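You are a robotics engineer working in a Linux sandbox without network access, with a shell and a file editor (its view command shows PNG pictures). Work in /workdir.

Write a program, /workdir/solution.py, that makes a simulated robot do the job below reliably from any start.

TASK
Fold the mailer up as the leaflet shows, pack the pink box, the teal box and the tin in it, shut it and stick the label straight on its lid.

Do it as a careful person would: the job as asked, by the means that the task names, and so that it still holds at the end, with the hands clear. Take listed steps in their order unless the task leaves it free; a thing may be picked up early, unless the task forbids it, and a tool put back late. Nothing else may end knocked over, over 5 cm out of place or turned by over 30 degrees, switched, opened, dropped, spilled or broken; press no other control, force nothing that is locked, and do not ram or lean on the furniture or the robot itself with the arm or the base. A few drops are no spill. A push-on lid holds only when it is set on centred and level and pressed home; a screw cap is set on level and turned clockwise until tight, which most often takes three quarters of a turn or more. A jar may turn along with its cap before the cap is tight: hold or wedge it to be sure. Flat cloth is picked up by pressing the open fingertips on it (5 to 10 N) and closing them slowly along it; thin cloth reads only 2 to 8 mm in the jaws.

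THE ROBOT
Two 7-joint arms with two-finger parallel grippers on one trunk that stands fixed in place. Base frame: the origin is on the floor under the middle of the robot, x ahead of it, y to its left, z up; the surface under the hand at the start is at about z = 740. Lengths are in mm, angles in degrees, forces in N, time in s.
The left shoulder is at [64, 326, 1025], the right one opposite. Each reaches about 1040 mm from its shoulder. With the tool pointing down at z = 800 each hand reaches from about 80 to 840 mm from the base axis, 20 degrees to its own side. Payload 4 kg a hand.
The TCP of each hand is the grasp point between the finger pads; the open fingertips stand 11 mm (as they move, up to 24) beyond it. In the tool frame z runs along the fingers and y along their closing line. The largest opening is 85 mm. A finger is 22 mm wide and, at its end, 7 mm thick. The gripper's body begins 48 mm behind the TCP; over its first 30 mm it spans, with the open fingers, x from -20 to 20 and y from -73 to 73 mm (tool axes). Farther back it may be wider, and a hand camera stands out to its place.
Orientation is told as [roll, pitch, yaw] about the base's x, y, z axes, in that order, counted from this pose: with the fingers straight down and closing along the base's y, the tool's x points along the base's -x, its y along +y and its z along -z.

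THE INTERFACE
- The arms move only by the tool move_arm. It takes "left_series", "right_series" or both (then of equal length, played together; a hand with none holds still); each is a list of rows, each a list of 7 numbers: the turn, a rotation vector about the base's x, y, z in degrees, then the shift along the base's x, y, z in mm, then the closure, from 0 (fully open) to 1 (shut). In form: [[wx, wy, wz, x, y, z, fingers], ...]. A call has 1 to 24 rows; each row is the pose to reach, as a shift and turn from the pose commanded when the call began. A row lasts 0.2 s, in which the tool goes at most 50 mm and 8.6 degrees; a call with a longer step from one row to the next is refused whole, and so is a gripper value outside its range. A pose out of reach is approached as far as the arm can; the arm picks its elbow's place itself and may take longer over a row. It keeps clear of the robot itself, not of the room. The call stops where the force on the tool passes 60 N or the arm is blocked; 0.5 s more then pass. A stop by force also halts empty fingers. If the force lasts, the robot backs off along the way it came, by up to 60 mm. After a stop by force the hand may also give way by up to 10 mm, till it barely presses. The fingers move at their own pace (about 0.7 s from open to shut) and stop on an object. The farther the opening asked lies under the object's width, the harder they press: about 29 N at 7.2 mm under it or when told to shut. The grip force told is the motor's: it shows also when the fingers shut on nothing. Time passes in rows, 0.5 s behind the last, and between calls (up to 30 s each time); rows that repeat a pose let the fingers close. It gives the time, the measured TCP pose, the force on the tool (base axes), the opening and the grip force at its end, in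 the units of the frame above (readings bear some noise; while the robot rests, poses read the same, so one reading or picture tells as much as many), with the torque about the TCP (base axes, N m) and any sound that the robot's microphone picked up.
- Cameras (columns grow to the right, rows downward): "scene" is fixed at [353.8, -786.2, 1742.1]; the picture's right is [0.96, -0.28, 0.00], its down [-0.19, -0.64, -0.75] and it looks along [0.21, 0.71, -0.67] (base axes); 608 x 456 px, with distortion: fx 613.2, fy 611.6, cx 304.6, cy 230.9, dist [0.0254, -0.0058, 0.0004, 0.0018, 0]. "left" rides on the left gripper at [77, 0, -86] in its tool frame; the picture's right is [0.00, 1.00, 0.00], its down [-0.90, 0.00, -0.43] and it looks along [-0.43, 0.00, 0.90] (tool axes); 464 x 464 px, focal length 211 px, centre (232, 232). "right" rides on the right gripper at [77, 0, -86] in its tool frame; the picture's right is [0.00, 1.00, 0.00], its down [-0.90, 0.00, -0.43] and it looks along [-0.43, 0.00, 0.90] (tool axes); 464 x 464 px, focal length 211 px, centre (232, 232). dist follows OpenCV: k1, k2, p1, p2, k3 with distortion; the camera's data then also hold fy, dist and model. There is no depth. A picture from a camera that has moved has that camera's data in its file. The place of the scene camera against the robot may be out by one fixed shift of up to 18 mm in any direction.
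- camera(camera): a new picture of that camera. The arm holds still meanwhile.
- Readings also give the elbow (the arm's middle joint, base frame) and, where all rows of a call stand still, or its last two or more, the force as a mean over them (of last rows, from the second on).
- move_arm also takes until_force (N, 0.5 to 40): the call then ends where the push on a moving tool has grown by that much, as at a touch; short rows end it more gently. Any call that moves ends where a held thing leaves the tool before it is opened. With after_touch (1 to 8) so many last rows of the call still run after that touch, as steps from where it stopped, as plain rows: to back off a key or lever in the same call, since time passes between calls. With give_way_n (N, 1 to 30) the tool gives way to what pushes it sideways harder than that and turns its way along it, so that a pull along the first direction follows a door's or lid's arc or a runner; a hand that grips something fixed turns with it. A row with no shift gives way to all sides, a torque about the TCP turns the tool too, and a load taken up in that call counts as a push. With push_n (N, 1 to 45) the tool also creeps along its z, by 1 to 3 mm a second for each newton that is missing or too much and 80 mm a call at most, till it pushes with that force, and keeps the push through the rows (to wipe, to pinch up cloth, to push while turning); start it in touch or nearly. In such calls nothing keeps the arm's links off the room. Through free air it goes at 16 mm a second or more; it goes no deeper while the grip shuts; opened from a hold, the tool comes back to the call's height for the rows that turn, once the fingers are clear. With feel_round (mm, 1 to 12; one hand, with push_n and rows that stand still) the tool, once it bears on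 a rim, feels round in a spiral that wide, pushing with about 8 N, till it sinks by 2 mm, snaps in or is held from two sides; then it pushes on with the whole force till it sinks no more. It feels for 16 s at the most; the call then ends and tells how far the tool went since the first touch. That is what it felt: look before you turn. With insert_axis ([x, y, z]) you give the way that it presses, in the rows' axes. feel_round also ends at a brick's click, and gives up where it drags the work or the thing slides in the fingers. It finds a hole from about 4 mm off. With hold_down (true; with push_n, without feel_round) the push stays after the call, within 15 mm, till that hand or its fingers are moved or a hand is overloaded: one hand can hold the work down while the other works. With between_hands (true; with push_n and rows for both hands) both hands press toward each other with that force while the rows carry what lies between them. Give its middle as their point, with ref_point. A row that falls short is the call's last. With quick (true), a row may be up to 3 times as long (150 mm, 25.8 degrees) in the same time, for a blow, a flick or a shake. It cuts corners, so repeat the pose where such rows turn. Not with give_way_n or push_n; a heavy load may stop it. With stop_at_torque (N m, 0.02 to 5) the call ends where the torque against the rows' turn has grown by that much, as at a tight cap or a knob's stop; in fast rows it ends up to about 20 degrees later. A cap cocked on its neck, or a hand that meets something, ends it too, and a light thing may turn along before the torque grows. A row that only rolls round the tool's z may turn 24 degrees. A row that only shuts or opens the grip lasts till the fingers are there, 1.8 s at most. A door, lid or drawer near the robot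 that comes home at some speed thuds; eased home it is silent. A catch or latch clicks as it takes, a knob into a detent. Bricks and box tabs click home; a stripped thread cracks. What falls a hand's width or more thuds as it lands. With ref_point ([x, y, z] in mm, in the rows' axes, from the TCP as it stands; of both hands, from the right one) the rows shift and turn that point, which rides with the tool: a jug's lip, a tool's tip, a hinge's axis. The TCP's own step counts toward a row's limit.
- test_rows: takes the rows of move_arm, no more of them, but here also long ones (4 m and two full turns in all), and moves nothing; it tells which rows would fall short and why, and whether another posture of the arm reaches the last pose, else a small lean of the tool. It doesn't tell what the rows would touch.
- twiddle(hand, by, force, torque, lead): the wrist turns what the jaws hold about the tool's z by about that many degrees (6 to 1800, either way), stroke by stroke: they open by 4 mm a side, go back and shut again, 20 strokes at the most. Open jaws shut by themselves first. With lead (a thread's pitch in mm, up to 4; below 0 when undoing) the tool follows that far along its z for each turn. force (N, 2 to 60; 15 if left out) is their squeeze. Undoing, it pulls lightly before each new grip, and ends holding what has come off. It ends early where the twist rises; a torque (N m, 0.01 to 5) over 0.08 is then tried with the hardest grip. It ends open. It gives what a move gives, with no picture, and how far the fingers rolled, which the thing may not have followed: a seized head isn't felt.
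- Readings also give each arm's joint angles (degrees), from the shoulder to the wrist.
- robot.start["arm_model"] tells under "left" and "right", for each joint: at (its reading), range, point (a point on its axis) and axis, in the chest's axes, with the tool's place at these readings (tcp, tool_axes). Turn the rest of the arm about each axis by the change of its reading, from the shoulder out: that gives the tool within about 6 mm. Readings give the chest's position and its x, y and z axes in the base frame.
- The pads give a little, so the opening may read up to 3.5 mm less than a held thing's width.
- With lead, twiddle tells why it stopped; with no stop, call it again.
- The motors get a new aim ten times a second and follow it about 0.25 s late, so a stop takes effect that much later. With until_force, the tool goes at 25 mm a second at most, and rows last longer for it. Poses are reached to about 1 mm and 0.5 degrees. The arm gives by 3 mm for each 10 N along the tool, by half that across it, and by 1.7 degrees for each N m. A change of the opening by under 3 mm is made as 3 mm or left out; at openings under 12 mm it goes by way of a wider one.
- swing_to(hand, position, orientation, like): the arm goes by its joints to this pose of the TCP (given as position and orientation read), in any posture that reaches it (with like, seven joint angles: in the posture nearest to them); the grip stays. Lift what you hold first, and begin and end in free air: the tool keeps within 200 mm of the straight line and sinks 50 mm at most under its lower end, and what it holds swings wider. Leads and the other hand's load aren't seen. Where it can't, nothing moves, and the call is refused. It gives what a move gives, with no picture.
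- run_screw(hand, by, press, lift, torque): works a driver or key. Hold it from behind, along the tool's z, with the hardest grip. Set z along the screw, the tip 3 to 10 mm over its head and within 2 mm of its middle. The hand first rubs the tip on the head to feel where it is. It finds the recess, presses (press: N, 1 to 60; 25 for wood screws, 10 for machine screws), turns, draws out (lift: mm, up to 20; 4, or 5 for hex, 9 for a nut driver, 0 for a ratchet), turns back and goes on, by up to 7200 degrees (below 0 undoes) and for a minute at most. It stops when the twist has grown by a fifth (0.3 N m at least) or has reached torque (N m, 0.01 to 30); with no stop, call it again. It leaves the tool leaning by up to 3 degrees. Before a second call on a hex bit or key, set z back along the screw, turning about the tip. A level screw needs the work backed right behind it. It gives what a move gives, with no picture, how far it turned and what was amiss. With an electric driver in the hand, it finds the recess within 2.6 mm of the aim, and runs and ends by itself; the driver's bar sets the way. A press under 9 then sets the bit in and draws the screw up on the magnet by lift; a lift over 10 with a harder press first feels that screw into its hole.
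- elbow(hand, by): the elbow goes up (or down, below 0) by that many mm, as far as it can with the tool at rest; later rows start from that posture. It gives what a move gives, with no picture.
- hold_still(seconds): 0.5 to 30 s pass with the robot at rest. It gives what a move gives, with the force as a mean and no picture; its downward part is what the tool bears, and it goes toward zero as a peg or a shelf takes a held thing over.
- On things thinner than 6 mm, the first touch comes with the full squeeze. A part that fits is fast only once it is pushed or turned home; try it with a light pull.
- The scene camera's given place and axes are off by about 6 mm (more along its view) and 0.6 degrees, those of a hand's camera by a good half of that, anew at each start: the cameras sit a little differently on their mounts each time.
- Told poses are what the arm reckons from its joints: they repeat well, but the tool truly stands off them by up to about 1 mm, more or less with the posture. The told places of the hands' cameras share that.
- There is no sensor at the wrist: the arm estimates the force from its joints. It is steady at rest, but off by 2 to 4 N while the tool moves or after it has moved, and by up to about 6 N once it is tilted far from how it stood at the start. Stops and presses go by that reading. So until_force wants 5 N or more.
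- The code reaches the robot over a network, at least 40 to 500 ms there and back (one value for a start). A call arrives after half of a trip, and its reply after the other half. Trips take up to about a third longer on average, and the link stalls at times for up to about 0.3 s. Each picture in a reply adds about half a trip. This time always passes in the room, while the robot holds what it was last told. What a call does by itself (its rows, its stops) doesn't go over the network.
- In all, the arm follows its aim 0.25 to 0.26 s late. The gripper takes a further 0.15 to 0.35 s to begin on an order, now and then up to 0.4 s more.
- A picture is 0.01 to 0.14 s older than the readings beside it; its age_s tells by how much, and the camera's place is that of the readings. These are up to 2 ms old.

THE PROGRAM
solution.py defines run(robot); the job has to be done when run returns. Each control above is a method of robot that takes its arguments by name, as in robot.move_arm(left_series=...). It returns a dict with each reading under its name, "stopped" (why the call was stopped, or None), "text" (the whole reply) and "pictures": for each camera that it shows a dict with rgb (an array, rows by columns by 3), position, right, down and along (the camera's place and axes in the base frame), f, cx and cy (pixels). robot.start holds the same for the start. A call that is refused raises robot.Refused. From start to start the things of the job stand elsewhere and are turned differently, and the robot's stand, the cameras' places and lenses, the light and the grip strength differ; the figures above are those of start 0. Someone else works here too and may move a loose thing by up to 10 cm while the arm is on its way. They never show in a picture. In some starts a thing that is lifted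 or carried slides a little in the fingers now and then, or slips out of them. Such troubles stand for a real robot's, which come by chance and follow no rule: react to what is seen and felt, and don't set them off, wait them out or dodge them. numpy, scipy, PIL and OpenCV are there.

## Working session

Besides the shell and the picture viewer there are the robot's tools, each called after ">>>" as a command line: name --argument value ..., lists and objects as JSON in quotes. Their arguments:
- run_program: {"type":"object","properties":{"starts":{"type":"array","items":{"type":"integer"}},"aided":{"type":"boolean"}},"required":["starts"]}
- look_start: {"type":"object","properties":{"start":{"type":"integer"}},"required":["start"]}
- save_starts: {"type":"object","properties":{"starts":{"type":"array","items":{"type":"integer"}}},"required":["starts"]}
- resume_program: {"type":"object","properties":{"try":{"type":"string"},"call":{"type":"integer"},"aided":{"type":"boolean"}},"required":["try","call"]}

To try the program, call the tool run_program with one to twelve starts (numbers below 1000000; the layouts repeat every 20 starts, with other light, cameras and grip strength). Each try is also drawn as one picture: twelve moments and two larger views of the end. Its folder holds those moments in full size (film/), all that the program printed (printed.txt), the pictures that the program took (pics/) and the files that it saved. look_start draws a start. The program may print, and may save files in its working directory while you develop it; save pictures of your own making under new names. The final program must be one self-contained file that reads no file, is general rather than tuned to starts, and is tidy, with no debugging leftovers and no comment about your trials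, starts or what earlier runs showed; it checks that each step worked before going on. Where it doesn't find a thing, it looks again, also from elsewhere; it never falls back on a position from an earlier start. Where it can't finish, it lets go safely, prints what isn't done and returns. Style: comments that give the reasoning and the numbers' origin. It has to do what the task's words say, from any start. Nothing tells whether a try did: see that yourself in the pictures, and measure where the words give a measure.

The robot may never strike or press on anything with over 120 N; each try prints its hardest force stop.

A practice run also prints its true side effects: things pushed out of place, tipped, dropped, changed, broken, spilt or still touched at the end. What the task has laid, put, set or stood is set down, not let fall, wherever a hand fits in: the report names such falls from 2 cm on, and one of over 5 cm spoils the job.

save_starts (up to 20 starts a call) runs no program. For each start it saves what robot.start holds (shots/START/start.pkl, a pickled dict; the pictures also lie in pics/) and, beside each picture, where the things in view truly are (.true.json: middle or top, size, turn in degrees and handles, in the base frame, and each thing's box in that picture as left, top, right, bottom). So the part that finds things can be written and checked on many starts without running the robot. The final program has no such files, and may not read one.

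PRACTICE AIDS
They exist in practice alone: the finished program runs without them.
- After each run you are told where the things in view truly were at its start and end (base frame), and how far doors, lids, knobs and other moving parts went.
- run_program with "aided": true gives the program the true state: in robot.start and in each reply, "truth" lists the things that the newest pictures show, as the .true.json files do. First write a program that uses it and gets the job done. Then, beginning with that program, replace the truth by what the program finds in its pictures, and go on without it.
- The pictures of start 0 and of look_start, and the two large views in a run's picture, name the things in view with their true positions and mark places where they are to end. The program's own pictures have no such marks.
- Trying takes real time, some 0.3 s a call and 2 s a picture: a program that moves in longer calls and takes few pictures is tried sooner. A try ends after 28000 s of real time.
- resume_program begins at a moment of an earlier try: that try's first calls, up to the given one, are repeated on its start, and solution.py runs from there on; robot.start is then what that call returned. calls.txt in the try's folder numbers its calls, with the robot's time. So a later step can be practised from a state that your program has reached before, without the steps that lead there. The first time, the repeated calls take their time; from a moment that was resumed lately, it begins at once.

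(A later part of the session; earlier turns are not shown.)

>>> run_program --starts '[8,9,10,11,13,14,16,17,19,3,4,5]' --aided true

```text
start 8: the program ran to its end; ended at 934 s after 340 calls; force stops 1, the hardest at 60 N; side effects: none; picture: runs/065_start8/film.png
truly, at the start (base frame, mm): mailer middle [496.0, -62.0, 741.0], turned 39.0 degrees; pink box middle [512.0, 279.0, 752.0], turned -24.0 degrees; mailer inside top [494.0, -59.0, 743.0], turned 39.0 degrees; teal box middle [751.0, 175.0, 752.0], turned -126.0 degrees; tin middle [521.0, 351.0, 750.0], turned 175.0 degrees; label middle [625.0, -394.0, 816.0], turned -59.0 degrees; mailer left front ear middle [454.0, -188.0, 741.0], turned to -0.0 degrees (shut 90.0, open 0.0); mailer front wall middle [542.0, -120.0, 741.0], turned to 0.0 degrees (shut 90.0, open 0.0); mailer left outer wall middle [404.0, -135.0, 741.0], turned to -0.0 degrees (shut 90.0, open 0.0); mailer left wall top middle [382.0, -153.0, 741.0], turned to -0.0 degrees (shut 90.0, open 0.0); mailer left inner wall middle [361.0, -170.0, 741.0], turned to -0.0 degrees (shut 90.0, open 0.0); label feeder middle [670.0, -367.0, 777.0], turned -59.0 degrees; mailer left back ear middle [364.0, -74.0, 741.0], turned to 0.0 degrees (shut 90.0, open 0.0); mailer right lid wing middle [482.0, 115.0, 741.0], turned to 0.0 degrees (shut 90.0, open 0.0); mailer right front ear middle [628.0, -49.0, 741.0], turned to -0.0 degrees (shut 90.0, open 0.0); mailer back wall middle [450.0, -4.0, 741.0], turned to -0.0 degrees (shut 90.0, open 0.0)
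truly, at the end (base frame, mm): mailer middle [596.0, 22.0, 741.0], turned -94.0 degrees; pink box middle [621.0, 69.0, 755.0], turned -94.0 degrees; mailer inside top [600.0, 22.0, 743.0], turned -94.0 degrees; teal box middle [612.0, -24.0, 755.0], turned -94.0 degrees; tin middle [581.0, 25.0, 753.0], turned 153.0 degrees; label middle [625.0, -394.0, 816.0], turned -59.0 degrees; clear hood middle [483.0, 535.0, 768.0], turned -90.0 degrees; label feeder middle [670.0, -367.0, 777.0], turned -59.0 degrees; rose gold name plate middle [633.0, 462.0, 760.0], turned -90.0 degrees; white gold name plate middle [633.0, 510.0, 760.0], turned -90.0 degrees; slotted strip middle [633.0, 510.0, 747.0], turned -90.0 degrees; mailer left lid wing middle [602.0, 101.0, 806.0], turned to 98.1 degrees (shut 90.0, open 0.0); mailer left wall top middle [603.0, 112.0, 791.0], turned to 89.7 degrees (shut 90.0, open 0.0); yellow gold name plate middle [633.0, 558.0, 760.0], turned -90.0 degrees; mailer left outer wall middle [603.0, 115.0, 766.0], turned to 89.4 degrees (shut 90.0, open 0.0); mailer tuck flap middle [549.0, 25.0, 840.0], turned to 60.8 degrees (shut 90.0, open 0.0)
truly, parts that move: mailer left front ear turns from 90 (shut) to 0 (open) degrees: -0 at the start, -76.2 to 149.2 on the way, 89.4 at the end; mailer front wall turns from 90 (shut) to 0 (open) degrees: 0 at the start, 0 to 160 on the way, 90.7 at the end; mailer left outer wall turns from 90 (shut) to 0 (open) degrees: -0 at the start, -0.1 to 90.5 on the way, 89.4 at the end; mailer left wall top turns from 90 (shut) to 0 (open) degrees: -0 at the start, -0.7 to 97.5 on the way, 89.7 at the end; mailer left inner wall turns from 90 (shut) to 0 (open) degrees: -0 at the start, -0 to 109.6 on the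 way, 89.4 at the end; mailer left back ear turns from 90 (shut) to 0 (open) degrees: 0 at the start, -77.2 to 140.9 on the way, 89.4 at the end; mailer right lid wing turns from 90 (shut) to 0 (open) degrees: 0 at the start, -0.5 to 172 on the way, 98.4 at the end; mailer right front ear turns from 90 (shut) to 0 (open) degrees: -0 at the start, -76 to 150.2 on the way, 89.4 at the end
While trying to crease the front wall: stopped in row 19 (left hand): the force on the tool passed its limit at 60 N (the readings are from after the stop); the commanded pose is now the measured one
While trying to pack the pink box: the left hand missed the pink box (its jaws read 30.1 mm)
Stopped: could not shut the lid. Not done: shut the lid, stick the label on.

start 9: the program ran to its end; ended at 1011 s after 338 calls; force stops 0; side effects: none; picture: runs/065_start9/film.png
truly, at the start (base frame, mm): mailer middle [627.0, -57.0, 741.0], turned -85.0 degrees; pink box middle [533.0, 268.0, 752.0], turned 130.0 degrees; mailer inside top [631.0, -57.0, 743.0], turned -85.0 degrees; teal box middle [754.0, 178.0, 752.0], turned -117.0 degrees; tin middle [618.0, 244.0, 750.0], turned -143.0 degrees; label middle [741.0, -336.0, 816.0], turned -104.0 degrees; mailer right front ear middle [564.0, -175.0, 741.0], turned to -0.0 degrees (shut 90.0, open 0.0); mailer left inner wall middle [611.0, 115.0, 741.0], turned to 0.0 degrees (shut 90.0, open 0.0); mailer left wall top middle [614.0, 88.0, 741.0], turned to 0.0 degrees (shut 90.0, open 0.0); mailer left front ear middle [544.0, 47.0, 741.0], turned to -0.0 degrees (shut 90.0, open 0.0); mailer right wall top middle [640.0, -203.0, 741.0], turned to 0.0 degrees (shut 90.0, open 0.0); mailer right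 outer wall middle [637.0, -175.0, 741.0], turned to -0.0 degrees (shut 90.0, open 0.0); mailer right inner wall middle [642.0, -230.0, 741.0], turned to 0.0 degrees (shut 90.0, open 0.0); mailer left outer wall middle [616.0, 60.0, 741.0], turned to -0.0 degrees (shut 90.0, open 0.0); mailer front wall middle [553.0, -64.0, 741.0], turned to 0.0 degrees (shut 90.0, open 0.0); mailer left back ear middle [689.0, 60.0, 741.0], turned to 0.0 degrees (shut 90.0, open 0.0)
truly, at the end (base frame, mm): mailer middle [588.0, 29.0, 741.0], turned -84.0 degrees; mailer inside top [592.0, 29.0, 743.0], turned -84.0 degrees; label middle [595.0, 9.0, 790.0], turned -84.0 degrees; clear hood middle [583.0, 535.0, 768.0], turned -90.0 degrees; mailer left wall top middle [578.0, 118.0, 790.0], turned to 92.0 degrees (shut 90.0, open 0.0); mailer left outer wall middle [578.0, 122.0, 766.0], turned to 89.4 degrees (shut 90.0, open 0.0); mailer left inner wall middle [579.0, 114.0, 767.0], turned to 87.2 degrees (shut 90.0, open 0.0); rose gold name plate middle [733.0, 462.0, 760.0], turned -90.0 degrees; mailer right wall top middle [598.0, -61.0, 791.0], turned to 89.1 degrees (shut 90.0, open 0.0); white gold name plate middle [733.0, 510.0, 760.0], turned -90.0 degrees; label feeder middle [791.0, -348.0, 777.0], turned -103.0 degrees; slotted strip middle [733.0, 510.0, 747.0], turned -90.0 degrees; mailer right outer wall middle [598.0, -64.0, 766.0], turned to 89.4 degrees (shut 90.0, open 0.0); mailer right inner wall middle [598.0, -57.0, 767.0], turned to 90.1 degrees (shut 90.0, open 0.0); mailer right lid wing middle [597.0, -51.0, 771.0], turned to 97.6 degrees (shut 90.0, open 0.0); yellow gold name plate middle [733.0, 558.0, 760.0], turned -90.0 degrees
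truly, parts that move: mailer right front ear turns from 90 (shut) to 0 (open) degrees: -0 at the start, -76.6 to 148.2 on the way, 89.4 at the end; mailer left inner wall turns from 90 (shut) to 0 (open) degrees: 0 at the start, 0 to 109.3 on the way, 87.2 at the end; mailer left wall top turns from 90 (shut) to 0 (open) degrees: 0 at the start, -0.7 to 98.3 on the way, 92 at the end; mailer left front ear turns from 90 (shut) to 0 (open) degrees: -0 at the start, -76.8 to 148.7 on the way, 89.4 at the end; mailer right wall top turns from 90 (shut) to 0 (open) degrees: 0 at the start, 0 to 98.5 on the way, 89.1 at the end; mailer right outer wall turns from 90 (shut) to 0 (open) degrees: -0 at the start, -0 to 90.5 on the way, 89.4 at the end; mailer right inner wall turns from 90 (shut) to 0 (open) degrees: 0 at the start, 0 to 109.3 on the way, 90.1 at the end; mailer left outer wall turns from 90 (shut) to 0 (open) degrees: -0 at the start, -0.1 to 90.5 on the way, 89.4 at the end
The mailer is folded, packed, shut and labelled.

start 10: the program ran to its end; ended at 119 s after 46 calls; force stops 0; side effects: none; picture: runs/065_start10/film.png
truly, at the start (base frame, mm): mailer middle [628.0, 147.0, 741.0], turned 61.0 degrees; pink box middle [844.0, 204.0, 752.0], turned 7.0 degrees; mailer inside top [624.0, 149.0, 743.0], turned 61.0 degrees; teal box middle [853.0, 294.0, 752.0], turned -22.0 degrees; tin middle [638.0, 408.0, 750.0], turned 116.0 degrees; label middle [744.0, -327.0, 816.0], turned -88.0 degrees; mailer left inner wall middle [543.0, -4.0, 741.0], turned to 0.0 degrees (shut 90.0, open 0.0); mailer left wall top middle [557.0, 19.0, 741.0], turned to 0.0 degrees (shut 90.0, open 0.0); mailer left outer wall middle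 [570.0, 44.0, 741.0], turned to -0.0 degrees (shut 90.0, open 0.0); mailer left front ear middle [637.0, 14.0, 741.0], turned to -0.0 degrees (shut 90.0, open 0.0); mailer left back ear middle [510.0, 85.0, 741.0], turned to 0.0 degrees (shut 90.0, open 0.0); mailer tuck flap middle [440.0, 252.0, 741.0], turned to -0.0 degrees (shut 90.0, open 0.0); mailer right lid wing middle [548.0, 305.0, 741.0], turned to 0.0 degrees (shut 90.0, open 0.0); mailer lid middle [500.0, 218.0, 741.0], turned to -0.0 degrees (shut 90.0, open 0.0); mailer left lid wing middle [451.0, 132.0, 741.0], turned to 0.0 degrees (shut 90.0, open 0.0); mailer right back ear middle [619.0, 279.0, 741.0], turned to 0.0 degrees (shut 90.0, open 0.0)
truly, at the end (base frame, mm): mailer middle [628.0, 147.0, 742.0], turned 61.0 degrees; pink box middle [761.0, 273.0, 754.0], turned 7.0 degrees; mailer inside top [624.0, 149.0, 743.0], turned 61.0 degrees; teal box middle [784.0, 365.0, 752.0], turned -22.0 degrees; label middle [744.0, -327.0, 816.0], turned -88.0 degrees; mailer right back ear middle [619.0, 279.0, 742.0], turned to -0.0 degrees (shut 90.0, open 0.0); mailer right outer wall middle [686.0, 250.0, 742.0], turned to -0.1 degrees (shut 90.0, open 0.0); clear hood middle [633.0, 585.0, 768.0], turned -90.0 degrees; mailer right wall top middle [699.0, 274.0, 742.0], turned to -0.1 degrees (shut 90.0, open 0.0); mailer right inner wall middle [712.0, 297.0, 741.0], turned to 0.2 degrees (shut 90.0, open 0.0); mailer left back ear middle [510.0, 85.0, 742.0], turned to 0.0 degrees (shut 90.0, open 0.0); label feeder middle [797.0, -325.0, 777.0], turned -88.0 degrees; mailer right front ear middle [745.0, 208.0, 742.0], turned to -0.0 degrees (shut 90.0, open 0.0); mailer left outer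 wall middle [570.0, 44.0, 742.0], turned to 0.0 degrees (shut 90.0, open 0.0); rose gold name plate middle [783.0, 512.0, 760.0], turned -90.0 degrees; mailer front wall middle [692.0, 111.0, 742.0], turned to 0.0 degrees (shut 90.0, open 0.0)
truly, parts that move: mailer left inner wall turns from 90 (shut) to 0 (open) degrees: 0 at the start, 0 to 0 on the way, 0 at the end; mailer left wall top turns from 90 (shut) to 0 (open) degrees: 0 at the start, 0 to 0 on the way, 0 at the end; mailer left outer wall turns from 90 (shut) to 0 (open) degrees: -0 at the start, -0 to -0 on the way, 0 at the end; mailer left front ear turns from 90 (shut) to 0 (open) degrees: -0 at the start, -0 to -0 on the way, 0 at the end; mailer left back ear turns from 90 (shut) to 0 (open) degrees: 0 at the start, 0 to 0 on the way, 0 at the end; mailer tuck flap turns from 90 (shut) to 0 (open) degrees: -0 at the start, -0 to -0 on the way, -0 at the end; mailer right lid wing turns from 90 (shut) to 0 (open) degrees: 0 at the start, 0 to 0 on the way, -0 at the end; mailer lid turns from 90 (shut) to 0 (open) degrees: -0 at the start, -0 to -0 on the way, -0 at the end
Stopped: there is no free place on the table. Not done: lay the blank out, raise the back wall, raise the front wall, close the sides, pack the things, shut the lid, stick the label on.

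start 11: the program ran to its end; ended at 1018 s after 351 calls; force stops 0; side effects: none; picture: runs/065_start11/film.png
truly, at the start (base frame, mm): mailer middle [609.0, 4.0, 741.0], turned 141.0 degrees; pink box middle [760.0, 379.0, 752.0], turned -128.0 degrees; mailer inside top [607.0, 0.0, 743.0], turned 141.0 degrees; teal box middle [728.0, 299.0, 752.0], turned -11.0 degrees; tin middle [627.0, 429.0, 750.0], turned -160.0 degrees; label middle [641.0, -356.0, 816.0], turned -55.0 degrees; mailer lid middle [517.0, -110.0, 741.0], turned to -0.0 degrees (shut 90.0, open 0.0); mailer back wall middle [563.0, -54.0, 741.0], turned to -0.0 degrees (shut 90.0, open 0.0); mailer tuck flap middle [473.0, -163.0, 741.0], turned to -0.0 degrees (shut 90.0, open 0.0); mailer left lid wing middle [593.0, -173.0, 741.0], turned to 0.0 degrees (shut 90.0, open 0.0); mailer right lid wing middle [439.0, -48.0, 741.0], turned to 0.0 degrees (shut 90.0, open 0.0); mailer left back ear middle [650.0, -123.0, 741.0], turned to 0.0 degrees (shut 90.0, open 0.0); mailer right back ear middle [478.0, 18.0, 741.0], turned to 0.0 degrees (shut 90.0, open 0.0); mailer left outer wall middle [701.0, -71.0, 741.0], turned to -0.0 degrees (shut 90.0, open 0.0); mailer right outer wall middle [518.0, 78.0, 741.0], turned to -0.0 degrees (shut 90.0, open 0.0); mailer left wall top middle [722.0, -89.0, 741.0], turned to 0.0 degrees (shut 90.0, open 0.0)
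truly, at the end (base frame, mm): mailer middle [592.0, 51.0, 741.0], turned -86.0 degrees; mailer inside top [596.0, 51.0, 743.0], turned -86.0 degrees; label middle [596.0, 34.0, 790.0], turned -85.0 degrees; label feeder middle [683.0, -327.0, 777.0], turned -56.0 degrees; mailer left wall top middle [586.0, 141.0, 791.0], turned to 89.4 degrees (shut 90.0, open 0.0); clear hood middle [533.0, 585.0, 768.0], turned -90.0 degrees; mailer left outer wall middle [586.0, 144.0, 766.0], turned to 89.4 degrees (shut 90.0, open 0.0); rose gold name plate middle [683.0, 512.0, 760.0], turned -90.0 degrees; white gold name plate middle [683.0, 560.0, 760.0], turned -90.0 degrees; slotted strip middle [683.0, 560.0, 747.0], turned -90.0 degrees; mailer lid middle [592.0, 51.0, 788.0], turned to 91.5 degrees (shut 90.0, open 0.0); mailer front wall middle [542.0, 48.0, 766.0], turned to 89.2 degrees (shut 90.0, open 0.0); mailer tuck flap middle [545.0, 48.0, 765.0], turned to 88.0 degrees (shut 90.0, open 0.0); mailer right wall top middle [598.0, -39.0, 790.0], turned to 93.8 degrees (shut 90.0, open 0.0); yellow gold name plate middle [683.0, 608.0, 760.0], turned -90.0 degrees; mailer right outer wall middle [598.0, -42.0, 766.0], turned to 89.4 degrees (shut 90.0, open 0.0)
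truly, parts that move: mailer lid turns from 90 (shut) to 0 (open) degrees: -0 at the start, -0.9 to 91.5 on the way, 91.5 at the end; mailer back wall turns from 90 (shut) to 0 (open) degrees: -0 at the start, -0 to 161.6 on the way, 91.3 at the end; mailer tuck flap turns from 90 (shut) to 0 (open) degrees: -0 at the start, -0 to 115.9 on the way, 88 at the end; mailer left lid wing turns from 90 (shut) to 0 (open) degrees: 0 at the start, 0 to 172 on the way, 97 at the end; mailer right lid wing turns from 90 (shut) to 0 (open) degrees: 0 at the start, -0.6 to 172 on the way, 96.9 at the end; mailer left back ear turns from 90 (shut) to 0 (open) degrees: 0 at the start, -75.1 to 141.6 on the way, 89.4 at the end; mailer right back ear turns from 90 (shut) to 0 (open) degrees: 0 at the start, -75.1 to 144.2 on the way, 89.4 at the end; mailer left outer wall turns from 90 (shut) to 0 (open) degrees: -0 at the start, -0.1 to 90.5 on the way, 89.4 at the end
While trying to drag the mailer: the left hand missed the ear (its jaws read 0.0 mm)
The mailer is folded, packed, shut and labelled.

start 13: the program ran to its end; ended at 947 s after 339 calls; force stops 0; side effects: none; picture: runs/065_start13/film.png
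truly, at the start (base frame, mm): mailer middle [636.0, -76.0, 741.0], turned -111.0 degrees; pink box middle [657.0, 170.0, 752.0], turned -7.0 degrees; mailer inside top [640.0, -78.0, 743.0], turned -111.0 degrees; teal box middle [722.0, 283.0, 752.0], turned -92.0 degrees; tin middle [548.0, 275.0, 750.0], turned 72.0 degrees; label middle [580.0, -386.0, 816.0], turned -95.0 degrees; mailer left front ear middle [608.0, 53.0, 741.0], turned to -0.0 degrees (shut 90.0, open 0.0); mailer left inner wall middle [698.0, 85.0, 741.0], turned to 0.0 degrees (shut 90.0, open 0.0); mailer left wall top middle [688.0, 60.0, 741.0], turned to 0.0 degrees (shut 90.0, open 0.0); mailer left outer wall middle [678.0, 34.0, 741.0], turned to -0.0 degrees (shut 90.0, open 0.0); mailer right front ear middle [529.0, -154.0, 741.0], turned to -0.0 degrees (shut 90.0, open 0.0); mailer front wall middle [567.0, -50.0, 741.0], turned to 0.0 degrees (shut 90.0, open 0.0); mailer right outer wall middle [594.0, -186.0, 741.0], turned to -0.0 degrees (shut 90.0, open 0.0); mailer right wall top middle [584.0, -212.0, 741.0], turned to 0.0 degrees (shut 90.0, open 0.0); mailer right inner wall middle [575.0, -238.0, 741.0], turned to 0.0 degrees (shut 90.0, open 0.0); mailer left back ear middle [744.0, 2.0, 741.0], turned to 0.0 degrees (shut 90.0, open 0.0)
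truly, at the end (base frame, mm): mailer middle [583.0, 30.0, 741.0], turned -84.0 degrees; mailer inside top [587.0, 30.0, 743.0], turned -84.0 degrees; label middle [586.0, 13.0, 790.0], turned -84.0 degrees; label feeder middle [632.0, -391.0, 777.0], turned -95.0 degrees; clear hood middle [583.0, 535.0, 768.0], turned -90.0 degrees; mailer left wall top middle [574.0, 120.0, 790.0], turned to 92.8 degrees (shut 90.0, open 0.0); mailer left outer wall middle [574.0, 123.0, 766.0], turned to 89.4 degrees (shut 90.0, open 0.0); rose gold name plate middle [733.0, 462.0, 760.0], turned -90.0 degrees; mailer right wall top middle [592.0, -60.0, 790.0], turned to 90.8 degrees (shut 90.0, open 0.0); white gold name plate middle [733.0, 510.0, 760.0], turned -90.0 degrees; slotted strip middle [733.0, 510.0, 747.0], turned -90.0 degrees; mailer right outer wall middle [593.0, -63.0, 766.0], turned to 89.4 degrees (shut 90.0, open 0.0); mailer right inner wall middle [592.0, -56.0, 767.0], turned to 88.4 degrees (shut 90.0, open 0.0); mailer lid middle [584.0, 30.0, 788.0], turned to 91.5 degrees (shut 90.0, open 0.0); yellow gold name plate middle [733.0, 558.0, 760.0], turned -90.0 degrees; mailer front wall middle [534.0, 25.0, 766.0], turned to 89.3 degrees (shut 90.0, open 0.0)
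truly, parts that move: mailer left front ear turns from 90 (shut) to 0 (open) degrees: -0 at the start, -75.2 to 149.2 on the way, 89.4 at the end; mailer left inner wall turns from 90 (shut) to 0 (open) degrees: 0 at the start, 0 to 109.8 on the way, 86.4 at the end; mailer left wall top turns from 90 (shut) to 0 (open) degrees: 0 at the start, -0.6 to 98.3 on the way, 92.8 at the end; mailer left outer wall turns from 90 (shut) to 0 (open) degrees: -0 at the start, -0.2 to 90.5 on the way, 89.4 at the end; mailer right front ear turns from 90 (shut) to 0 (open) degrees: -0 at the start, -75 to 147.6 on the way, 89.4 at the end; mailer front wall turns from 90 (shut) to 0 (open) degrees: 0 at the start, -0.2 to 159.7 on the way, 89.3 at the end; mailer right outer wall turns from 90 (shut) to 0 (open) degrees: -0 at the start, -0 to 90.5 on the way, 89.4 at the end; mailer right wall top turns from 90 (shut) to 0 (open) degrees: 0 at the start, 0 to 98.3 on the way, 90.8 at the end
While trying to move the teal box aside: the left hand missed the teal box (its jaws read 30.0 mm)
The mailer is folded, packed, shut and labelled.

start 14: the program ran to its end; ended at 869 s after 321 calls; force stops 0; side effects: none; picture: runs/065_start14/film.png
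truly, at the start (base frame, mm): mailer middle [584.0, -49.0, 741.0], turned -100.0 degrees; pink box middle [716.0, 134.0, 752.0], turned -50.0 degrees; mailer inside top [588.0, -50.0, 743.0], turned -100.0 degrees; teal box middle [654.0, 346.0, 752.0], turned 8.0 degrees; tin middle [869.0, 175.0, 750.0], turned 27.0 degrees; label middle [603.0, -409.0, 816.0], turned -75.0 degrees; mailer right front ear middle [492.0, -146.0, 741.0], turned to -0.0 degrees (shut 90.0, open 0.0); mailer right outer wall middle [563.0, -165.0, 741.0], turned to -0.0 degrees (shut 90.0, open 0.0); mailer right wall top middle [558.0, -193.0, 741.0], turned to 0.0 degrees (shut 90.0, open 0.0); mailer right inner wall middle [553.0, -219.0, 741.0], turned to 0.0 degrees (shut 90.0, open 0.0); mailer right back ear middle [635.0, -172.0, 741.0], turned to 0.0 degrees (shut 90.0, open 0.0); mailer front wall middle [511.0, -36.0, 741.0], turned to 0.0 degrees (shut 90.0, open 0.0); mailer back wall middle [657.0, -62.0, 741.0], turned to -0.0 degrees (shut 90.0, open 0.0); mailer right lid wing middle [711.0, -173.0, 741.0], turned to 0.0 degrees (shut 90.0, open 0.0); mailer left front ear middle [532.0, 73.0, 741.0], turned to -0.0 degrees (shut 90.0, open 0.0); mailer left inner wall middle [614.0, 121.0, 741.0], turned to 0.0 degrees (shut 90.0, open 0.0)
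truly, at the end (base frame, mm): mailer middle [582.0, 13.0, 741.0], turned -81.0 degrees; mailer inside top [586.0, 14.0, 743.0], turned -81.0 degrees; label middle [589.0, -4.0, 790.0], turned -81.0 degrees; label feeder middle [654.0, -395.0, 777.0], turned -75.0 degrees; clear hood middle [633.0, 535.0, 768.0], turned -90.0 degrees; mailer left wall top middle [568.0, 102.0, 790.0], turned to 93.5 degrees (shut 90.0, open 0.0); mailer left outer wall middle [568.0, 106.0, 766.0], turned to 89.4 degrees (shut 90.0, open 0.0); mailer left inner wall middle [569.0, 99.0, 766.0], turned to 85.6 degrees (shut 90.0, open 0.0); mailer right wall top middle [596.0, -76.0, 790.0], turned to 93.3 degrees (shut 90.0, open 0.0); mailer right outer wall middle [597.0, -79.0, 766.0], turned to 89.4 degrees (shut 90.0, open 0.0); mailer right inner wall middle [596.0, -72.0, 766.0], turned to 85.8 degrees (shut 90.0, open 0.0); mailer right lid wing middle [595.0, -66.0, 771.0], turned to 97.2 degrees (shut 90.0, open 0.0); rose gold name plate middle [783.0, 462.0, 760.0], turned -90.0 degrees; mailer lid middle [583.0, 13.0, 788.0], turned to 91.5 degrees (shut 90.0, open 0.0); white gold name plate middle [783.0, 510.0, 760.0], turned -90.0 degrees
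truly, parts that move: mailer right front ear turns from 90 (shut) to 0 (open) degrees: -0 at the start, -75.8 to 146.8 on the way, 89.4 at the end; mailer right outer wall turns from 90 (shut) to 0 (open) degrees: -0 at the start, -0 to 90.5 on the way, 89.4 at the end; mailer right wall top turns from 90 (shut) to 0 (open) degrees: 0 at the start, 0 to 98.4 on the way, 93.3 at the end; mailer right inner wall turns from 90 (shut) to 0 (open) degrees: 0 at the start, 0 to 109.1 on the way, 85.8 at the end; mailer right back ear turns from 90 (shut) to 0 (open) degrees: 0 at the start, -77.6 to 143.9 on the way, 89.4 at the end; mailer front wall turns from 90 (shut) to 0 (open) degrees: 0 at the start, -0.9 to 159.9 on the way, 89.3 at the end; mailer back wall turns from 90 (shut) to 0 (open) degrees: -0 at the start, -0.1 to 162.2 on the way, 91.3 at the end; mailer right lid wing turns from 90 (shut) to 0 (open) degrees: 0 at the start, -0.7 to 172 on the way, 97.2 at the end
The mailer is folded, packed, shut and labelled.

start 16: the program ran to its end; ended at 852 s after 322 calls; force stops 0; side effects: none; picture: runs/065_start16/film.png
truly, at the start (base frame, mm): mailer middle [603.0, -157.0, 741.0], turned -113.0 degrees; pink box middle [615.0, 128.0, 752.0], turned 86.0 degrees; mailer inside top [607.0, -159.0, 743.0], turned -113.0 degrees; teal box middle [767.0, 229.0, 752.0], turned 98.0 degrees; tin middle [566.0, 347.0, 750.0], turned 155.0 degrees; label middle [709.0, -400.0, 816.0], turned -114.0 degrees; mailer right front ear middle [493.0, -231.0, 741.0], turned to -0.0 degrees (shut 90.0, open 0.0); mailer front wall middle [535.0, -129.0, 741.0], turned to 0.0 degrees (shut 90.0, open 0.0); mailer right outer wall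 middle [557.0, -266.0, 741.0], turned to -0.0 degrees (shut 90.0, open 0.0); mailer right wall top middle [546.0, -292.0, 741.0], turned to 0.0 degrees (shut 90.0, open 0.0); mailer left front ear middle [579.0, -27.0, 741.0], turned to -0.0 degrees (shut 90.0, open 0.0); mailer right inner wall middle [536.0, -317.0, 741.0], turned to 0.0 degrees (shut 90.0, open 0.0); mailer right back ear middle [626.0, -288.0, 741.0], turned to 0.0 degrees (shut 90.0, open 0.0); mailer left inner wall middle [670.0, 2.0, 741.0], turned to 0.0 degrees (shut 90.0, open 0.0); mailer back wall middle [671.0, -186.0, 741.0], turned to -0.0 degrees (shut 90.0, open 0.0); mailer left wall top middle [660.0, -23.0, 741.0], turned to 0.0 degrees (shut 90.0, open 0.0)
truly, at the end (base frame, mm): mailer middle [591.0, -1.0, 741.0], turned -85.0 degrees; mailer inside top [595.0, -1.0, 743.0], turned -85.0 degrees; label middle [593.0, -19.0, 790.0], turned -86.0 degrees; clear hood middle [583.0, 535.0, 768.0], turned -90.0 degrees; mailer left wall top middle [583.0, 89.0, 790.0], turned to 91.5 degrees (shut 90.0, open 0.0); mailer right wall top middle [598.0, -91.0, 790.0], turned to 93.7 degrees (shut 90.0, open 0.0); label feeder middle [756.0, -422.0, 777.0], turned -114.0 degrees; rose gold name plate middle [733.0, 462.0, 760.0], turned -90.0 degrees; mailer left outer wall middle [583.0, 92.0, 766.0], turned to 89.4 degrees (shut 90.0, open 0.0); mailer right outer wall middle [598.0, -94.0, 766.0], turned to 89.4 degrees (shut 90.0, open 0.0); mailer left inner wall middle [583.0, 85.0, 767.0], turned to 87.7 degrees (shut 90.0, open 0.0); mailer right inner wall middle [598.0, -87.0, 766.0], turned to 85.5 degrees (shut 90.0, open 0.0); mailer right lid wing middle [598.0,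 -81.0, 771.0], turned to 96.4 degrees (shut 90.0, open 0.0); white gold name plate middle [733.0, 510.0, 760.0], turned -90.0 degrees; slotted strip middle [733.0, 510.0, 747.0], turned -90.0 degrees; yellow gold name plate middle [733.0, 558.0, 760.0], turned -90.0 degrees
truly, parts that move: mailer right front ear turns from 90 (shut) to 0 (open) degrees: -0 at the start, -76.4 to 150.2 on the way, 89.4 at the end; mailer front wall turns from 90 (shut) to 0 (open) degrees: 0 at the start, -0.1 to 160.1 on the way, 89.3 at the end; mailer right outer wall turns from 90 (shut) to 0 (open) degrees: -0 at the start, -0 to 90.5 on the way, 89.4 at the end; mailer right wall top turns from 90 (shut) to 0 (open) degrees: 0 at the start, 0 to 98.4 on the way, 93.7 at the end; mailer left front ear turns from 90 (shut) to 0 (open) degrees: -0 at the start, -76.5 to 148.4 on the way, 89.4 at the end; mailer right inner wall turns from 90 (shut) to 0 (open) degrees: 0 at the start, 0 to 109.6 on the way, 85.5 at the end; mailer right back ear turns from 90 (shut) to 0 (open) degrees: 0 at the start, -76.1 to 147 on the way, 89.4 at the end; mailer left inner wall turns from 90 (shut) to 0 (open) degrees: 0 at the start, 0 to 110.1 on the way, 87.7 at the end
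The mailer is folded, packed, shut and labelled.

start 17: the program ran to its end; ended at 1028 s after 364 calls; force stops 0; side effects: none; picture: runs/065_start17/film.png
truly, at the start (base frame, mm): mailer middle [581.0, -15.0, 741.0], turned -123.0 degrees; pink box middle [765.0, 114.0, 752.0], turned -80.0 degrees; mailer inside top [585.0, -17.0, 743.0], turned -123.0 degrees; teal box middle [520.0, 228.0, 752.0], turned -139.0 degrees; tin middle [724.0, 270.0, 750.0], turned 19.0 degrees; label middle [579.0, -416.0, 816.0], turned -95.0 degrees; mailer right wall top middle [503.0, -138.0, 741.0], turned to 0.0 degrees (shut 90.0, open 0.0); mailer right inner wall middle [488.0, -160.0, 741.0], turned to 0.0 degrees (shut 90.0, open 0.0); mailer right outer wall middle [518.0, -114.0, 741.0], turned to -0.0 degrees (shut 90.0, open 0.0); mailer right back ear middle [582.0, -147.0, 741.0], turned to 0.0 degrees (shut 90.0, open 0.0); mailer right front ear middle [460.0, -69.0, 741.0], turned to -0.0 degrees (shut 90.0, open 0.0); mailer left front ear middle [580.0, 118.0, 741.0], turned to -0.0 degrees (shut 90.0, open 0.0); mailer right lid wing middle [652.0, -178.0, 741.0], turned to 0.0 degrees (shut 90.0, open 0.0); mailer back wall middle [644.0, -55.0, 741.0], turned to -0.0 degrees (shut 90.0, open 0.0); clear hood middle [583.0, 535.0, 768.0], turned -90.0 degrees; mailer left inner wall middle [674.0, 131.0, 741.0], turned to 0.0 degrees (shut 90.0, open 0.0)
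truly, at the end (base frame, mm): mailer middle [582.0, 33.0, 741.0], turned -88.0 degrees; mailer inside top [586.0, 33.0, 743.0], turned -88.0 degrees; label middle [587.0, 13.0, 790.0], turned -86.0 degrees; label feeder middle [631.0, -420.0, 777.0], turned -94.0 degrees; mailer left wall top middle [578.0, 124.0, 791.0], turned to 89.3 degrees (shut 90.0, open 0.0); mailer left outer wall middle [578.0, 127.0, 766.0], turned to 89.4 degrees (shut 90.0, open 0.0); mailer right wall top middle [585.0, -57.0, 791.0], turned to 90.5 degrees (shut 90.0, open 0.0); mailer right outer wall middle [585.0, -60.0, 766.0], turned to 89.4 degrees (shut 90.0, open 0.0); mailer right inner wall middle [585.0, -53.0, 767.0], turned to 88.6 degrees (shut 90.0, open 0.0); mailer lid middle [582.0, 33.0, 788.0], turned to 91.5 degrees (shut 90.0, open 0.0); mailer front wall middle [532.0, 31.0, 766.0], turned to 89.2 degrees (shut 90.0, open 0.0); mailer tuck flap middle [535.0, 31.0, 765.0], turned to 88.0 degrees (shut 90.0, open 0.0)
truly, parts that move: mailer right wall top turns from 90 (shut) to 0 (open) degrees: 0 at the start, 0 to 98.4 on the way, 90.5 at the end; mailer right inner wall turns from 90 (shut) to 0 (open) degrees: 0 at the start, 0 to 109.6 on the way, 88.6 at the end; mailer right outer wall turns from 90 (shut) to 0 (open) degrees: -0 at the start, -0 to 90.5 on the way, 89.4 at the end; mailer right back ear turns from 90 (shut) to 0 (open) degrees: 0 at the start, -77.1 to 145.9 on the way, 89.4 at the end; mailer right front ear turns from 90 (shut) to 0 (open) degrees: -0 at the start, -76.5 to 150.9 on the way, 89.4 at the end; mailer left front ear turns from 90 (shut) to 0 (open) degrees: -0 at the start, -76.7 to 145.7 on the way, 89.4 at the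 end; mailer right lid wing turns from 90 (shut) to 0 (open) degrees: 0 at the start, -0.3 to 172 on the way, 97.4 at the end; mailer back wall turns from 90 (shut) to 0 (open) degrees: -0 at the start, -0 to 162.1 on the way, 91.3 at the end
While trying to move the pink box aside: the left hand missed the pink box (its jaws read 30.3 mm)
The mailer is folded, packed, shut and labelled.

start 19: the program ran to its end; ended at 651 s after 257 calls; force stops 0; side effects: none; picture: runs/065_start19/film.png
truly, at the start (base frame, mm): mailer middle [622.0, -50.0, 741.0], turned -116.0 degrees; pink box middle [642.0, 189.0, 752.0], turned -85.0 degrees; mailer inside top [625.0, -52.0, 743.0], turned -116.0 degrees; teal box middle [687.0, 360.0, 752.0], turned -120.0 degrees; tin middle [738.0, 207.0, 750.0], turned 164.0 degrees; label middle [664.0, -349.0, 816.0], turned -69.0 degrees; mailer right inner wall middle [545.0, -205.0, 741.0], turned to 0.0 degrees (shut 90.0, open 0.0); mailer right wall top middle [557.0, -181.0, 741.0], turned to 0.0 degrees (shut 90.0, open 0.0); mailer right outer wall middle [569.0, -156.0, 741.0], turned to -0.0 degrees (shut 90.0, open 0.0); mailer right front ear middle [507.0, -118.0, 741.0], turned to -0.0 degrees (shut 90.0, open 0.0); mailer right back ear middle [637.0, -182.0, 741.0], turned to 0.0 degrees (shut 90.0, open 0.0); mailer front wall middle [556.0, -18.0, 741.0], turned to 0.0 degrees (shut 90.0, open 0.0); mailer right lid wing middle [709.0, -205.0, 741.0], turned to 0.0 degrees (shut 90.0, open 0.0); label feeder middle [713.0, -329.0, 777.0], turned -69.0 degrees; mailer back wall middle [688.0, -83.0, 741.0], turned to -0.0 degrees (shut 90.0, open 0.0); mailer lid middle [753.0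, -116.0, 741.0], turned to -0.0 degrees (shut 90.0, open 0.0)
truly, at the end (base frame, mm): mailer middle [570.0, 55.0, 741.0], turned -91.0 degrees; pink box middle [589.0, 101.0, 755.0], turned -90.0 degrees; mailer inside top [574.0, 55.0, 743.0], turned -91.0 degrees; teal box middle [572.0, 171.0, 752.0], turned -91.0 degrees; tin middle [778.0, 390.0, 750.0], turned 164.0 degrees; label middle [664.0, -349.0, 816.0], turned -69.0 degrees; mailer left lid wing middle [621.0, 154.0, 839.0], turned to 0.0 degrees (shut 90.0, open 0.0); mailer left wall top middle [571.0, 145.0, 791.0], turned to 90.4 degrees (shut 90.0, open 0.0); mailer left outer wall middle [571.0, 148.0, 766.0], turned to 89.4 degrees (shut 90.0, open 0.0); label feeder middle [713.0, -329.0, 777.0], turned -69.0 degrees; mailer tuck flap middle [621.0, 54.0, 907.0], turned to 0.3 degrees (shut 90.0, open 0.0); mailer lid middle [620.0, 54.0, 838.0], turned to 0.1 degrees (shut 90.0, open 0.0); mailer right lid wing middle [619.0, -45.0, 839.0], turned to 0.0 degrees (shut 90.0, open 0.0); mailer front wall middle [520.0, 55.0, 766.0], turned to 90.0 degrees (shut 90.0, open 0.0); mailer right wall top middle [569.0, -35.0, 790.0], turned to 93.8 degrees (shut 90.0, open 0.0); mailer right outer wall middle [569.0, -39.0, 766.0], turned to 89.4 degrees (shut 90.0, open 0.0)
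truly, parts that move: mailer right inner wall turns from 90 (shut) to 0 (open) degrees: 0 at the start, 0 to 108.6 on the way, 85.3 at the end; mailer right wall top turns from 90 (shut) to 0 (open) degrees: 0 at the start, 0 to 98.4 on the way, 93.8 at the end; mailer right outer wall turns from 90 (shut) to 0 (open) degrees: -0 at the start, -0 to 90.5 on the way, 89.4 at the end; mailer right front ear turns from 90 (shut) to 0 (open) degrees: -0 at the start, -76.3 to 150.9 on the way, 89.4 at the end; mailer right back ear turns from 90 (shut) to 0 (open) degrees: 0 at the start, -76.4 to 144.8 on the way, 90 at the end; mailer front wall turns from 90 (shut) to 0 (open) degrees: 0 at the start, -1.2 to 160.1 on the way, 90 at the end; mailer right lid wing turns from 90 (shut) to 0 (open) degrees: 0 at the start, 0 to 0 on the way, 0 at the end; mailer back wall turns from 90 (shut) to 0 (open) degrees: -0 at the start, -0 to 161.9 on the way, 89.5 at the end
While trying to pack the teal box: stopped in row 12 (left hand): the held thing left the tool; the commanded pose is now the measured one
While trying to pack the teal box: the left hand missed the teal box (its jaws read 50.4 mm)
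While trying to pack the teal box: the left hand missed the teal box (its jaws read 50.4 mm)
While trying to pack the teal box: the left hand missed the teal box (its jaws read 50.9 mm)
Stopped: could not pack the teal box. Not done: pack the things, shut the lid, stick the label on.

start 3: the program ran to its end; ended at 878 s after 331 calls; force stops 0; side effects: none; picture: runs/065_start3/film.png
truly, at the start (base frame, mm): mailer middle [622.0, -18.0, 741.0], turned -62.0 degrees; pink box middle [637.0, 343.0, 752.0], turned -137.0 degrees; mailer inside top [625.0, -16.0, 743.0], turned -62.0 degrees; teal box middle [595.0, 220.0, 752.0], turned 83.0 degrees; tin middle [772.0, 206.0, 750.0], turned -139.0 degrees; label middle [684.0, -298.0, 816.0], turned -76.0 degrees; mailer left inner wall middle [539.0, 135.0, 741.0], turned to 0.0 degrees (shut 90.0, open 0.0); mailer left wall top middle [552.0, 111.0, 741.0], turned to -0.0 degrees (shut 90.0, open 0.0); mailer left outer wall middle [566.0, 86.0, 741.0], turned to -0.0 degrees (shut 90.0, open 0.0); mailer left back ear middle [633.0, 115.0, 741.0], turned to 0.0 degrees (shut 90.0, open 0.0); mailer left front ear middle [505.0, 46.0, 741.0], turned to -0.0 degrees (shut 90.0, open 0.0); mailer left lid wing middle [704.0, 140.0, 741.0], turned to 0.0 degrees (shut 90.0, open 0.0); mailer front wall middle [557.0, -53.0, 741.0], turned to 0.0 degrees (shut 90.0, open 0.0); mailer right front ear middle [610.0, -150.0, 741.0], turned to -0.0 degrees (shut 90.0, open 0.0); mailer back wall middle [687.0, 18.0, 741.0], turned to -0.0 degrees (shut 90.0, open 0.0); mailer right outer wall middle [678.0, -121.0, 741.0], turned to -0.0 degrees (shut 90.0, open 0.0)
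truly, at the end (base frame, mm): mailer middle [583.0, 72.0, 741.0], turned -84.0 degrees; mailer inside top [587.0, 72.0, 743.0], turned -84.0 degrees; label middle [586.0, 51.0, 790.0], turned -83.0 degrees; mailer left wall top middle [574.0, 161.0, 790.0], turned to 93.4 degrees (shut 90.0, open 0.0); mailer left outer wall middle [573.0, 165.0, 766.0], turned to 89.4 degrees (shut 90.0, open 0.0); mailer left inner wall middle [574.0, 158.0, 766.0], turned to 85.7 degrees (shut 90.0, open 0.0); label feeder middle [735.0, -285.0, 777.0], turned -76.0 degrees; clear hood middle [633.0, 585.0, 768.0], turned -90.0 degrees; mailer lid middle [584.0, 72.0, 788.0], turned to 91.5 degrees (shut 90.0, open 0.0); mailer front wall middle [534.0, 66.0, 766.0], turned to 89.3 degrees (shut 90.0, open 0.0); mailer tuck flap middle [537.0, 67.0, 765.0], turned to 88.0 degrees (shut 90.0, open 0.0); mailer back wall middle [632.0, 77.0, 766.0], turned to 91.3 degrees (shut 90.0, open 0.0); mailer right wall top middle [593.0, -18.0, 790.0], turned to 91.1 degrees (shut 90.0, open 0.0); rose gold name plate middle [783.0, 512.0, 760.0], turned -90.0 degrees
truly, parts that move: mailer left inner wall turns from 90 (shut) to 0 (open) degrees: 0 at the start, 0 to 109.1 on the way, 85.7 at the end; mailer left wall top turns from 90 (shut) to 0 (open) degrees: -0 at the start, -0.5 to 97.2 on the way, 93.4 at the end; mailer left outer wall turns from 90 (shut) to 0 (open) degrees: -0 at the start, -0.1 to 90.5 on the way, 89.4 at the end; mailer left back ear turns from 90 (shut) to 0 (open) degrees: 0 at the start, -72.8 to 143.1 on the way, 89.4 at the end; mailer left front ear turns from 90 (shut) to 0 (open) degrees: -0 at the start, -76 to 148.2 on the way, 89.4 at the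 end; mailer left lid wing turns from 90 (shut) to 0 (open) degrees: 0 at the start, 0 to 172 on the way, 96.2 at the end; mailer front wall turns from 90 (shut) to 0 (open) degrees: 0 at the start, -0.8 to 159.9 on the way, 89.3 at the end; mailer right front ear turns from 90 (shut) to 0 (open) degrees: -0 at the start, -75.9 to 150.6 on the way, 89.4 at the end
The mailer is folded, packed, shut and labelled.

start 4: the program ran to its end; ended at 1008 s after 356 calls; force stops 0; side effects: none; picture: runs/065_start4/film.png
truly, at the start (base frame, mm): mailer middle [565.0, -38.0, 741.0], turned -178.0 degrees; pink box middle [448.0, 281.0, 752.0], turned 91.0 degrees; mailer inside top [565.0, -42.0, 743.0], turned -178.0 degrees; teal box middle [720.0, 140.0, 752.0], turned 52.0 degrees; tin middle [565.0, 289.0, 750.0], turned 179.0 degrees; label middle [569.0, -350.0, 816.0], turned -126.0 degrees; rose gold name plate middle [683.0, 412.0, 760.0], turned -90.0 degrees; clear hood middle [533.0, 485.0, 768.0], turned -90.0 degrees; white gold name plate middle [683.0, 460.0, 760.0], turned -90.0 degrees; slotted strip middle [683.0, 460.0, 747.0], turned -90.0 degrees; mailer right back ear middle [456.0, -114.0, 741.0], turned to 0.0 degrees (shut 90.0, open 0.0); mailer right lid wing middle [470.0, -189.0, 741.0], turned to 0.0 degrees (shut 90.0, open 0.0); mailer right outer wall middle [447.0, -42.0, 741.0], turned to -0.0 degrees (shut 90.0, open 0.0); mailer right wall top middle [419.0, -43.0, 741.0], turned to -0.0 degrees (shut 90.0, open 0.0); mailer right inner wall middle [392.0, -44.0, 741.0], turned to -0.0 degrees (shut 90.0, open 0.0); yellow gold name plate middle [683.0, 508.0, 760.0], turned -90.0 degrees
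truly, at the end (base frame, mm): mailer middle [583.0, -3.0, 741.0], turned -88.0 degrees; mailer inside top [587.0, -3.0, 743.0], turned -88.0 degrees; label middle [587.0, -19.0, 790.0], turned -87.0 degrees; clear hood middle [533.0, 485.0, 768.0], turned -90.0 degrees; label feeder middle [611.0, -380.0, 777.0], turned -125.0 degrees; rose gold name plate middle [683.0, 412.0, 760.0], turned -90.0 degrees; white gold name plate middle [683.0, 460.0, 760.0], turned -90.0 degrees; slotted strip middle [683.0, 460.0, 747.0], turned -90.0 degrees; yellow gold name plate middle [683.0, 508.0, 760.0], turned -90.0 degrees; mailer right wall top middle [587.0, -94.0, 790.0], turned to 92.6 degrees (shut 90.0, open 0.0); mailer left wall top middle [579.0, 87.0, 790.0], turned to 92.4 degrees (shut 90.0, open 0.0); mailer right outer wall middle [587.0, -97.0, 766.0], turned to 89.4 degrees (shut 90.0, open 0.0); mailer left outer wall middle [579.0, 90.0, 766.0], turned to 89.4 degrees (shut 90.0, open 0.0); mailer right inner wall middle [586.0, -90.0, 766.0], turned to 86.6 degrees (shut 90.0, open 0.0); mailer right lid wing middle [587.0, -83.0, 771.0], turned to 97.1 degrees (shut 90.0, open 0.0); mailer left inner wall middle [580.0, 83.0, 767.0], turned to 86.7 degrees (shut 90.0, open 0.0)
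truly, parts that move: mailer right back ear turns from 90 (shut) to 0 (open) degrees: 0 at the start, -77 to 144.5 on the way, 89.4 at the end; mailer right lid wing turns from 90 (shut) to 0 (open) degrees: 0 at the start, -0.2 to 172 on the way, 97.1 at the end; mailer right outer wall turns from 90 (shut) to 0 (open) degrees: -0 at the start, -0 to 90.5 on the way, 89.4 at the end; mailer right wall top turns from 90 (shut) to 0 (open) degrees: -0 at the start, -0 to 98.4 on the way, 92.6 at the end; mailer right inner wall turns from 90 (shut) to 0 (open) degrees: -0 at the start, -0 to 109.4 on the way, 86.6 at the end; mailer back wall turns from 90 (shut) to 0 (open) degrees: -0 at the start, -0 to 162.1 on the way, 91.3 at the end; mailer lid turns from 90 (shut) to 0 (open) degrees: -0 at the start, -1.9 to 91.5 on the way, 91.5 at the end; mailer right front ear turns from 90 (shut) to 0 (open) degrees: -0 at the start, -77 to 148.6 on the way, 89.4 at the end
The mailer is folded, packed, shut and labelled.

start 5: the program ran to its end; ended at 867 s after 341 calls; force stops 0; side effects: none; picture: runs/065_start5/film.png
truly, at the start (base frame, mm): mailer middle [597.0, 107.0, 741.0], turned -145.0 degrees; pink box middle [592.0, 330.0, 752.0], turned -145.0 degrees; mailer inside top [599.0, 104.0, 743.0], turned -145.0 degrees; teal box middle [666.0, 384.0, 752.0], turned -28.0 degrees; tin middle [482.0, 245.0, 750.0], turned 82.0 degrees; label middle [529.0, -360.0, 816.0], turned -113.0 degrees; clear hood middle [533.0, 535.0, 768.0], turned -90.0 degrees; mailer right inner wall middle [456.0, 7.0, 741.0], turned to 0.0 degrees (shut 90.0, open 0.0); mailer right wall top middle [478.0, 23.0, 741.0], turned to 0.0 degrees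 (shut 90.0, open 0.0); mailer right outer wall middle [501.0, 39.0, 741.0], turned to -0.0 degrees (shut 90.0, open 0.0); mailer right front ear middle [464.0, 102.0, 741.0], turned to -0.0 degrees (shut 90.0, open 0.0); mailer right back ear middle [548.0, -16.0, 741.0], turned to 0.0 degrees (shut 90.0, open 0.0); rose gold name plate middle [683.0, 462.0, 760.0], turned -90.0 degrees; mailer right lid wing middle [601.0, -70.0, 741.0], turned to 0.0 degrees (shut 90.0, open 0.0); mailer front wall middle [554.0, 167.0, 741.0], turned to 0.0 degrees (shut 90.0, open 0.0); mailer left front ear middle [646.0, 231.0, 741.0], turned to -0.0 degrees (shut 90.0, open 0.0)
truly, at the end (base frame, mm): mailer middle [582.0, 12.0, 741.0], turned -84.0 degrees; mailer inside top [586.0, 12.0, 743.0], turned -84.0 degrees; label middle [583.0, -7.0, 790.0], turned -85.0 degrees; label feeder middle [577.0, -381.0, 777.0], turned -113.0 degrees; clear hood middle [533.0, 535.0, 768.0], turned -90.0 degrees; rose gold name plate middle [683.0, 462.0, 760.0], turned -90.0 degrees; mailer left wall top middle [572.0, 101.0, 790.0], turned to 93.6 degrees (shut 90.0, open 0.0); mailer left outer wall middle [572.0, 105.0, 766.0], turned to 89.4 degrees (shut 90.0, open 0.0); mailer left inner wall middle [572.0, 98.0, 766.0], turned to 85.6 degrees (shut 90.0, open 0.0); slotted strip middle [683.0, 510.0, 747.0], turned -90.0 degrees; mailer left lid wing middle [574.0, 91.0, 771.0], turned to 96.4 degrees (shut 90.0, open 0.0); mailer right wall top middle [591.0, -78.0, 790.0], turned to 93.4 degrees (shut 90.0, open 0.0); mailer right outer wall middle [592.0, -81.0, 766.0], turned to 89.4 degrees (shut 90.0, open 0.0); mailer right inner wall middle [591.0, -74.0, 766.0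], turned to 85.7 degrees (shut 90.0, open 0.0); mailer right lid wing middle [591.0, -68.0, 771.0], turned to 96.7 degrees (shut 90.0, open 0.0); mailer lid middle [582.0, 12.0, 788.0], turned to 91.5 degrees (shut 90.0, open 0.0)
truly, parts that move: mailer right inner wall turns from 90 (shut) to 0 (open) degrees: 0 at the start, 0 to 109.2 on the way, 85.7 at the end; mailer right wall top turns from 90 (shut) to 0 (open) degrees: 0 at the start, 0 to 98.3 on the way, 93.4 at the end; mailer right outer wall turns from 90 (shut) to 0 (open) degrees: -0 at the start, -0 to 90.5 on the way, 89.4 at the end; mailer right front ear turns from 90 (shut) to 0 (open) degrees: -0 at the start, -75.8 to 149.4 on the way, 89.4 at the end; mailer right back ear turns from 90 (shut) to 0 (open) degrees: 0 at the start, -76.2 to 146.5 on the way, 89.4 at the end; mailer right lid wing turns from 90 (shut) to 0 (open) degrees: 0 at the start, 0 to 172 on the way, 96.7 at the end; mailer front wall turns from 90 (shut) to 0 (open) degrees: 0 at the start, -0.4 to 159.9 on the way, 89.2 at the end; mailer left front ear turns from 90 (shut) to 0 (open) degrees: -0 at the start, -76 to 145.3 on the way, 89.4 at the end
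While trying to pack the pink box: stopped in row 7 (left hand): the held thing left the tool; the commanded pose is now the measured one
While trying to pack the teal box: stopped in row 7 (left hand): the held thing left the tool; the commanded pose is now the measured one
The mailer is folded, packed, shut and labelled.
```

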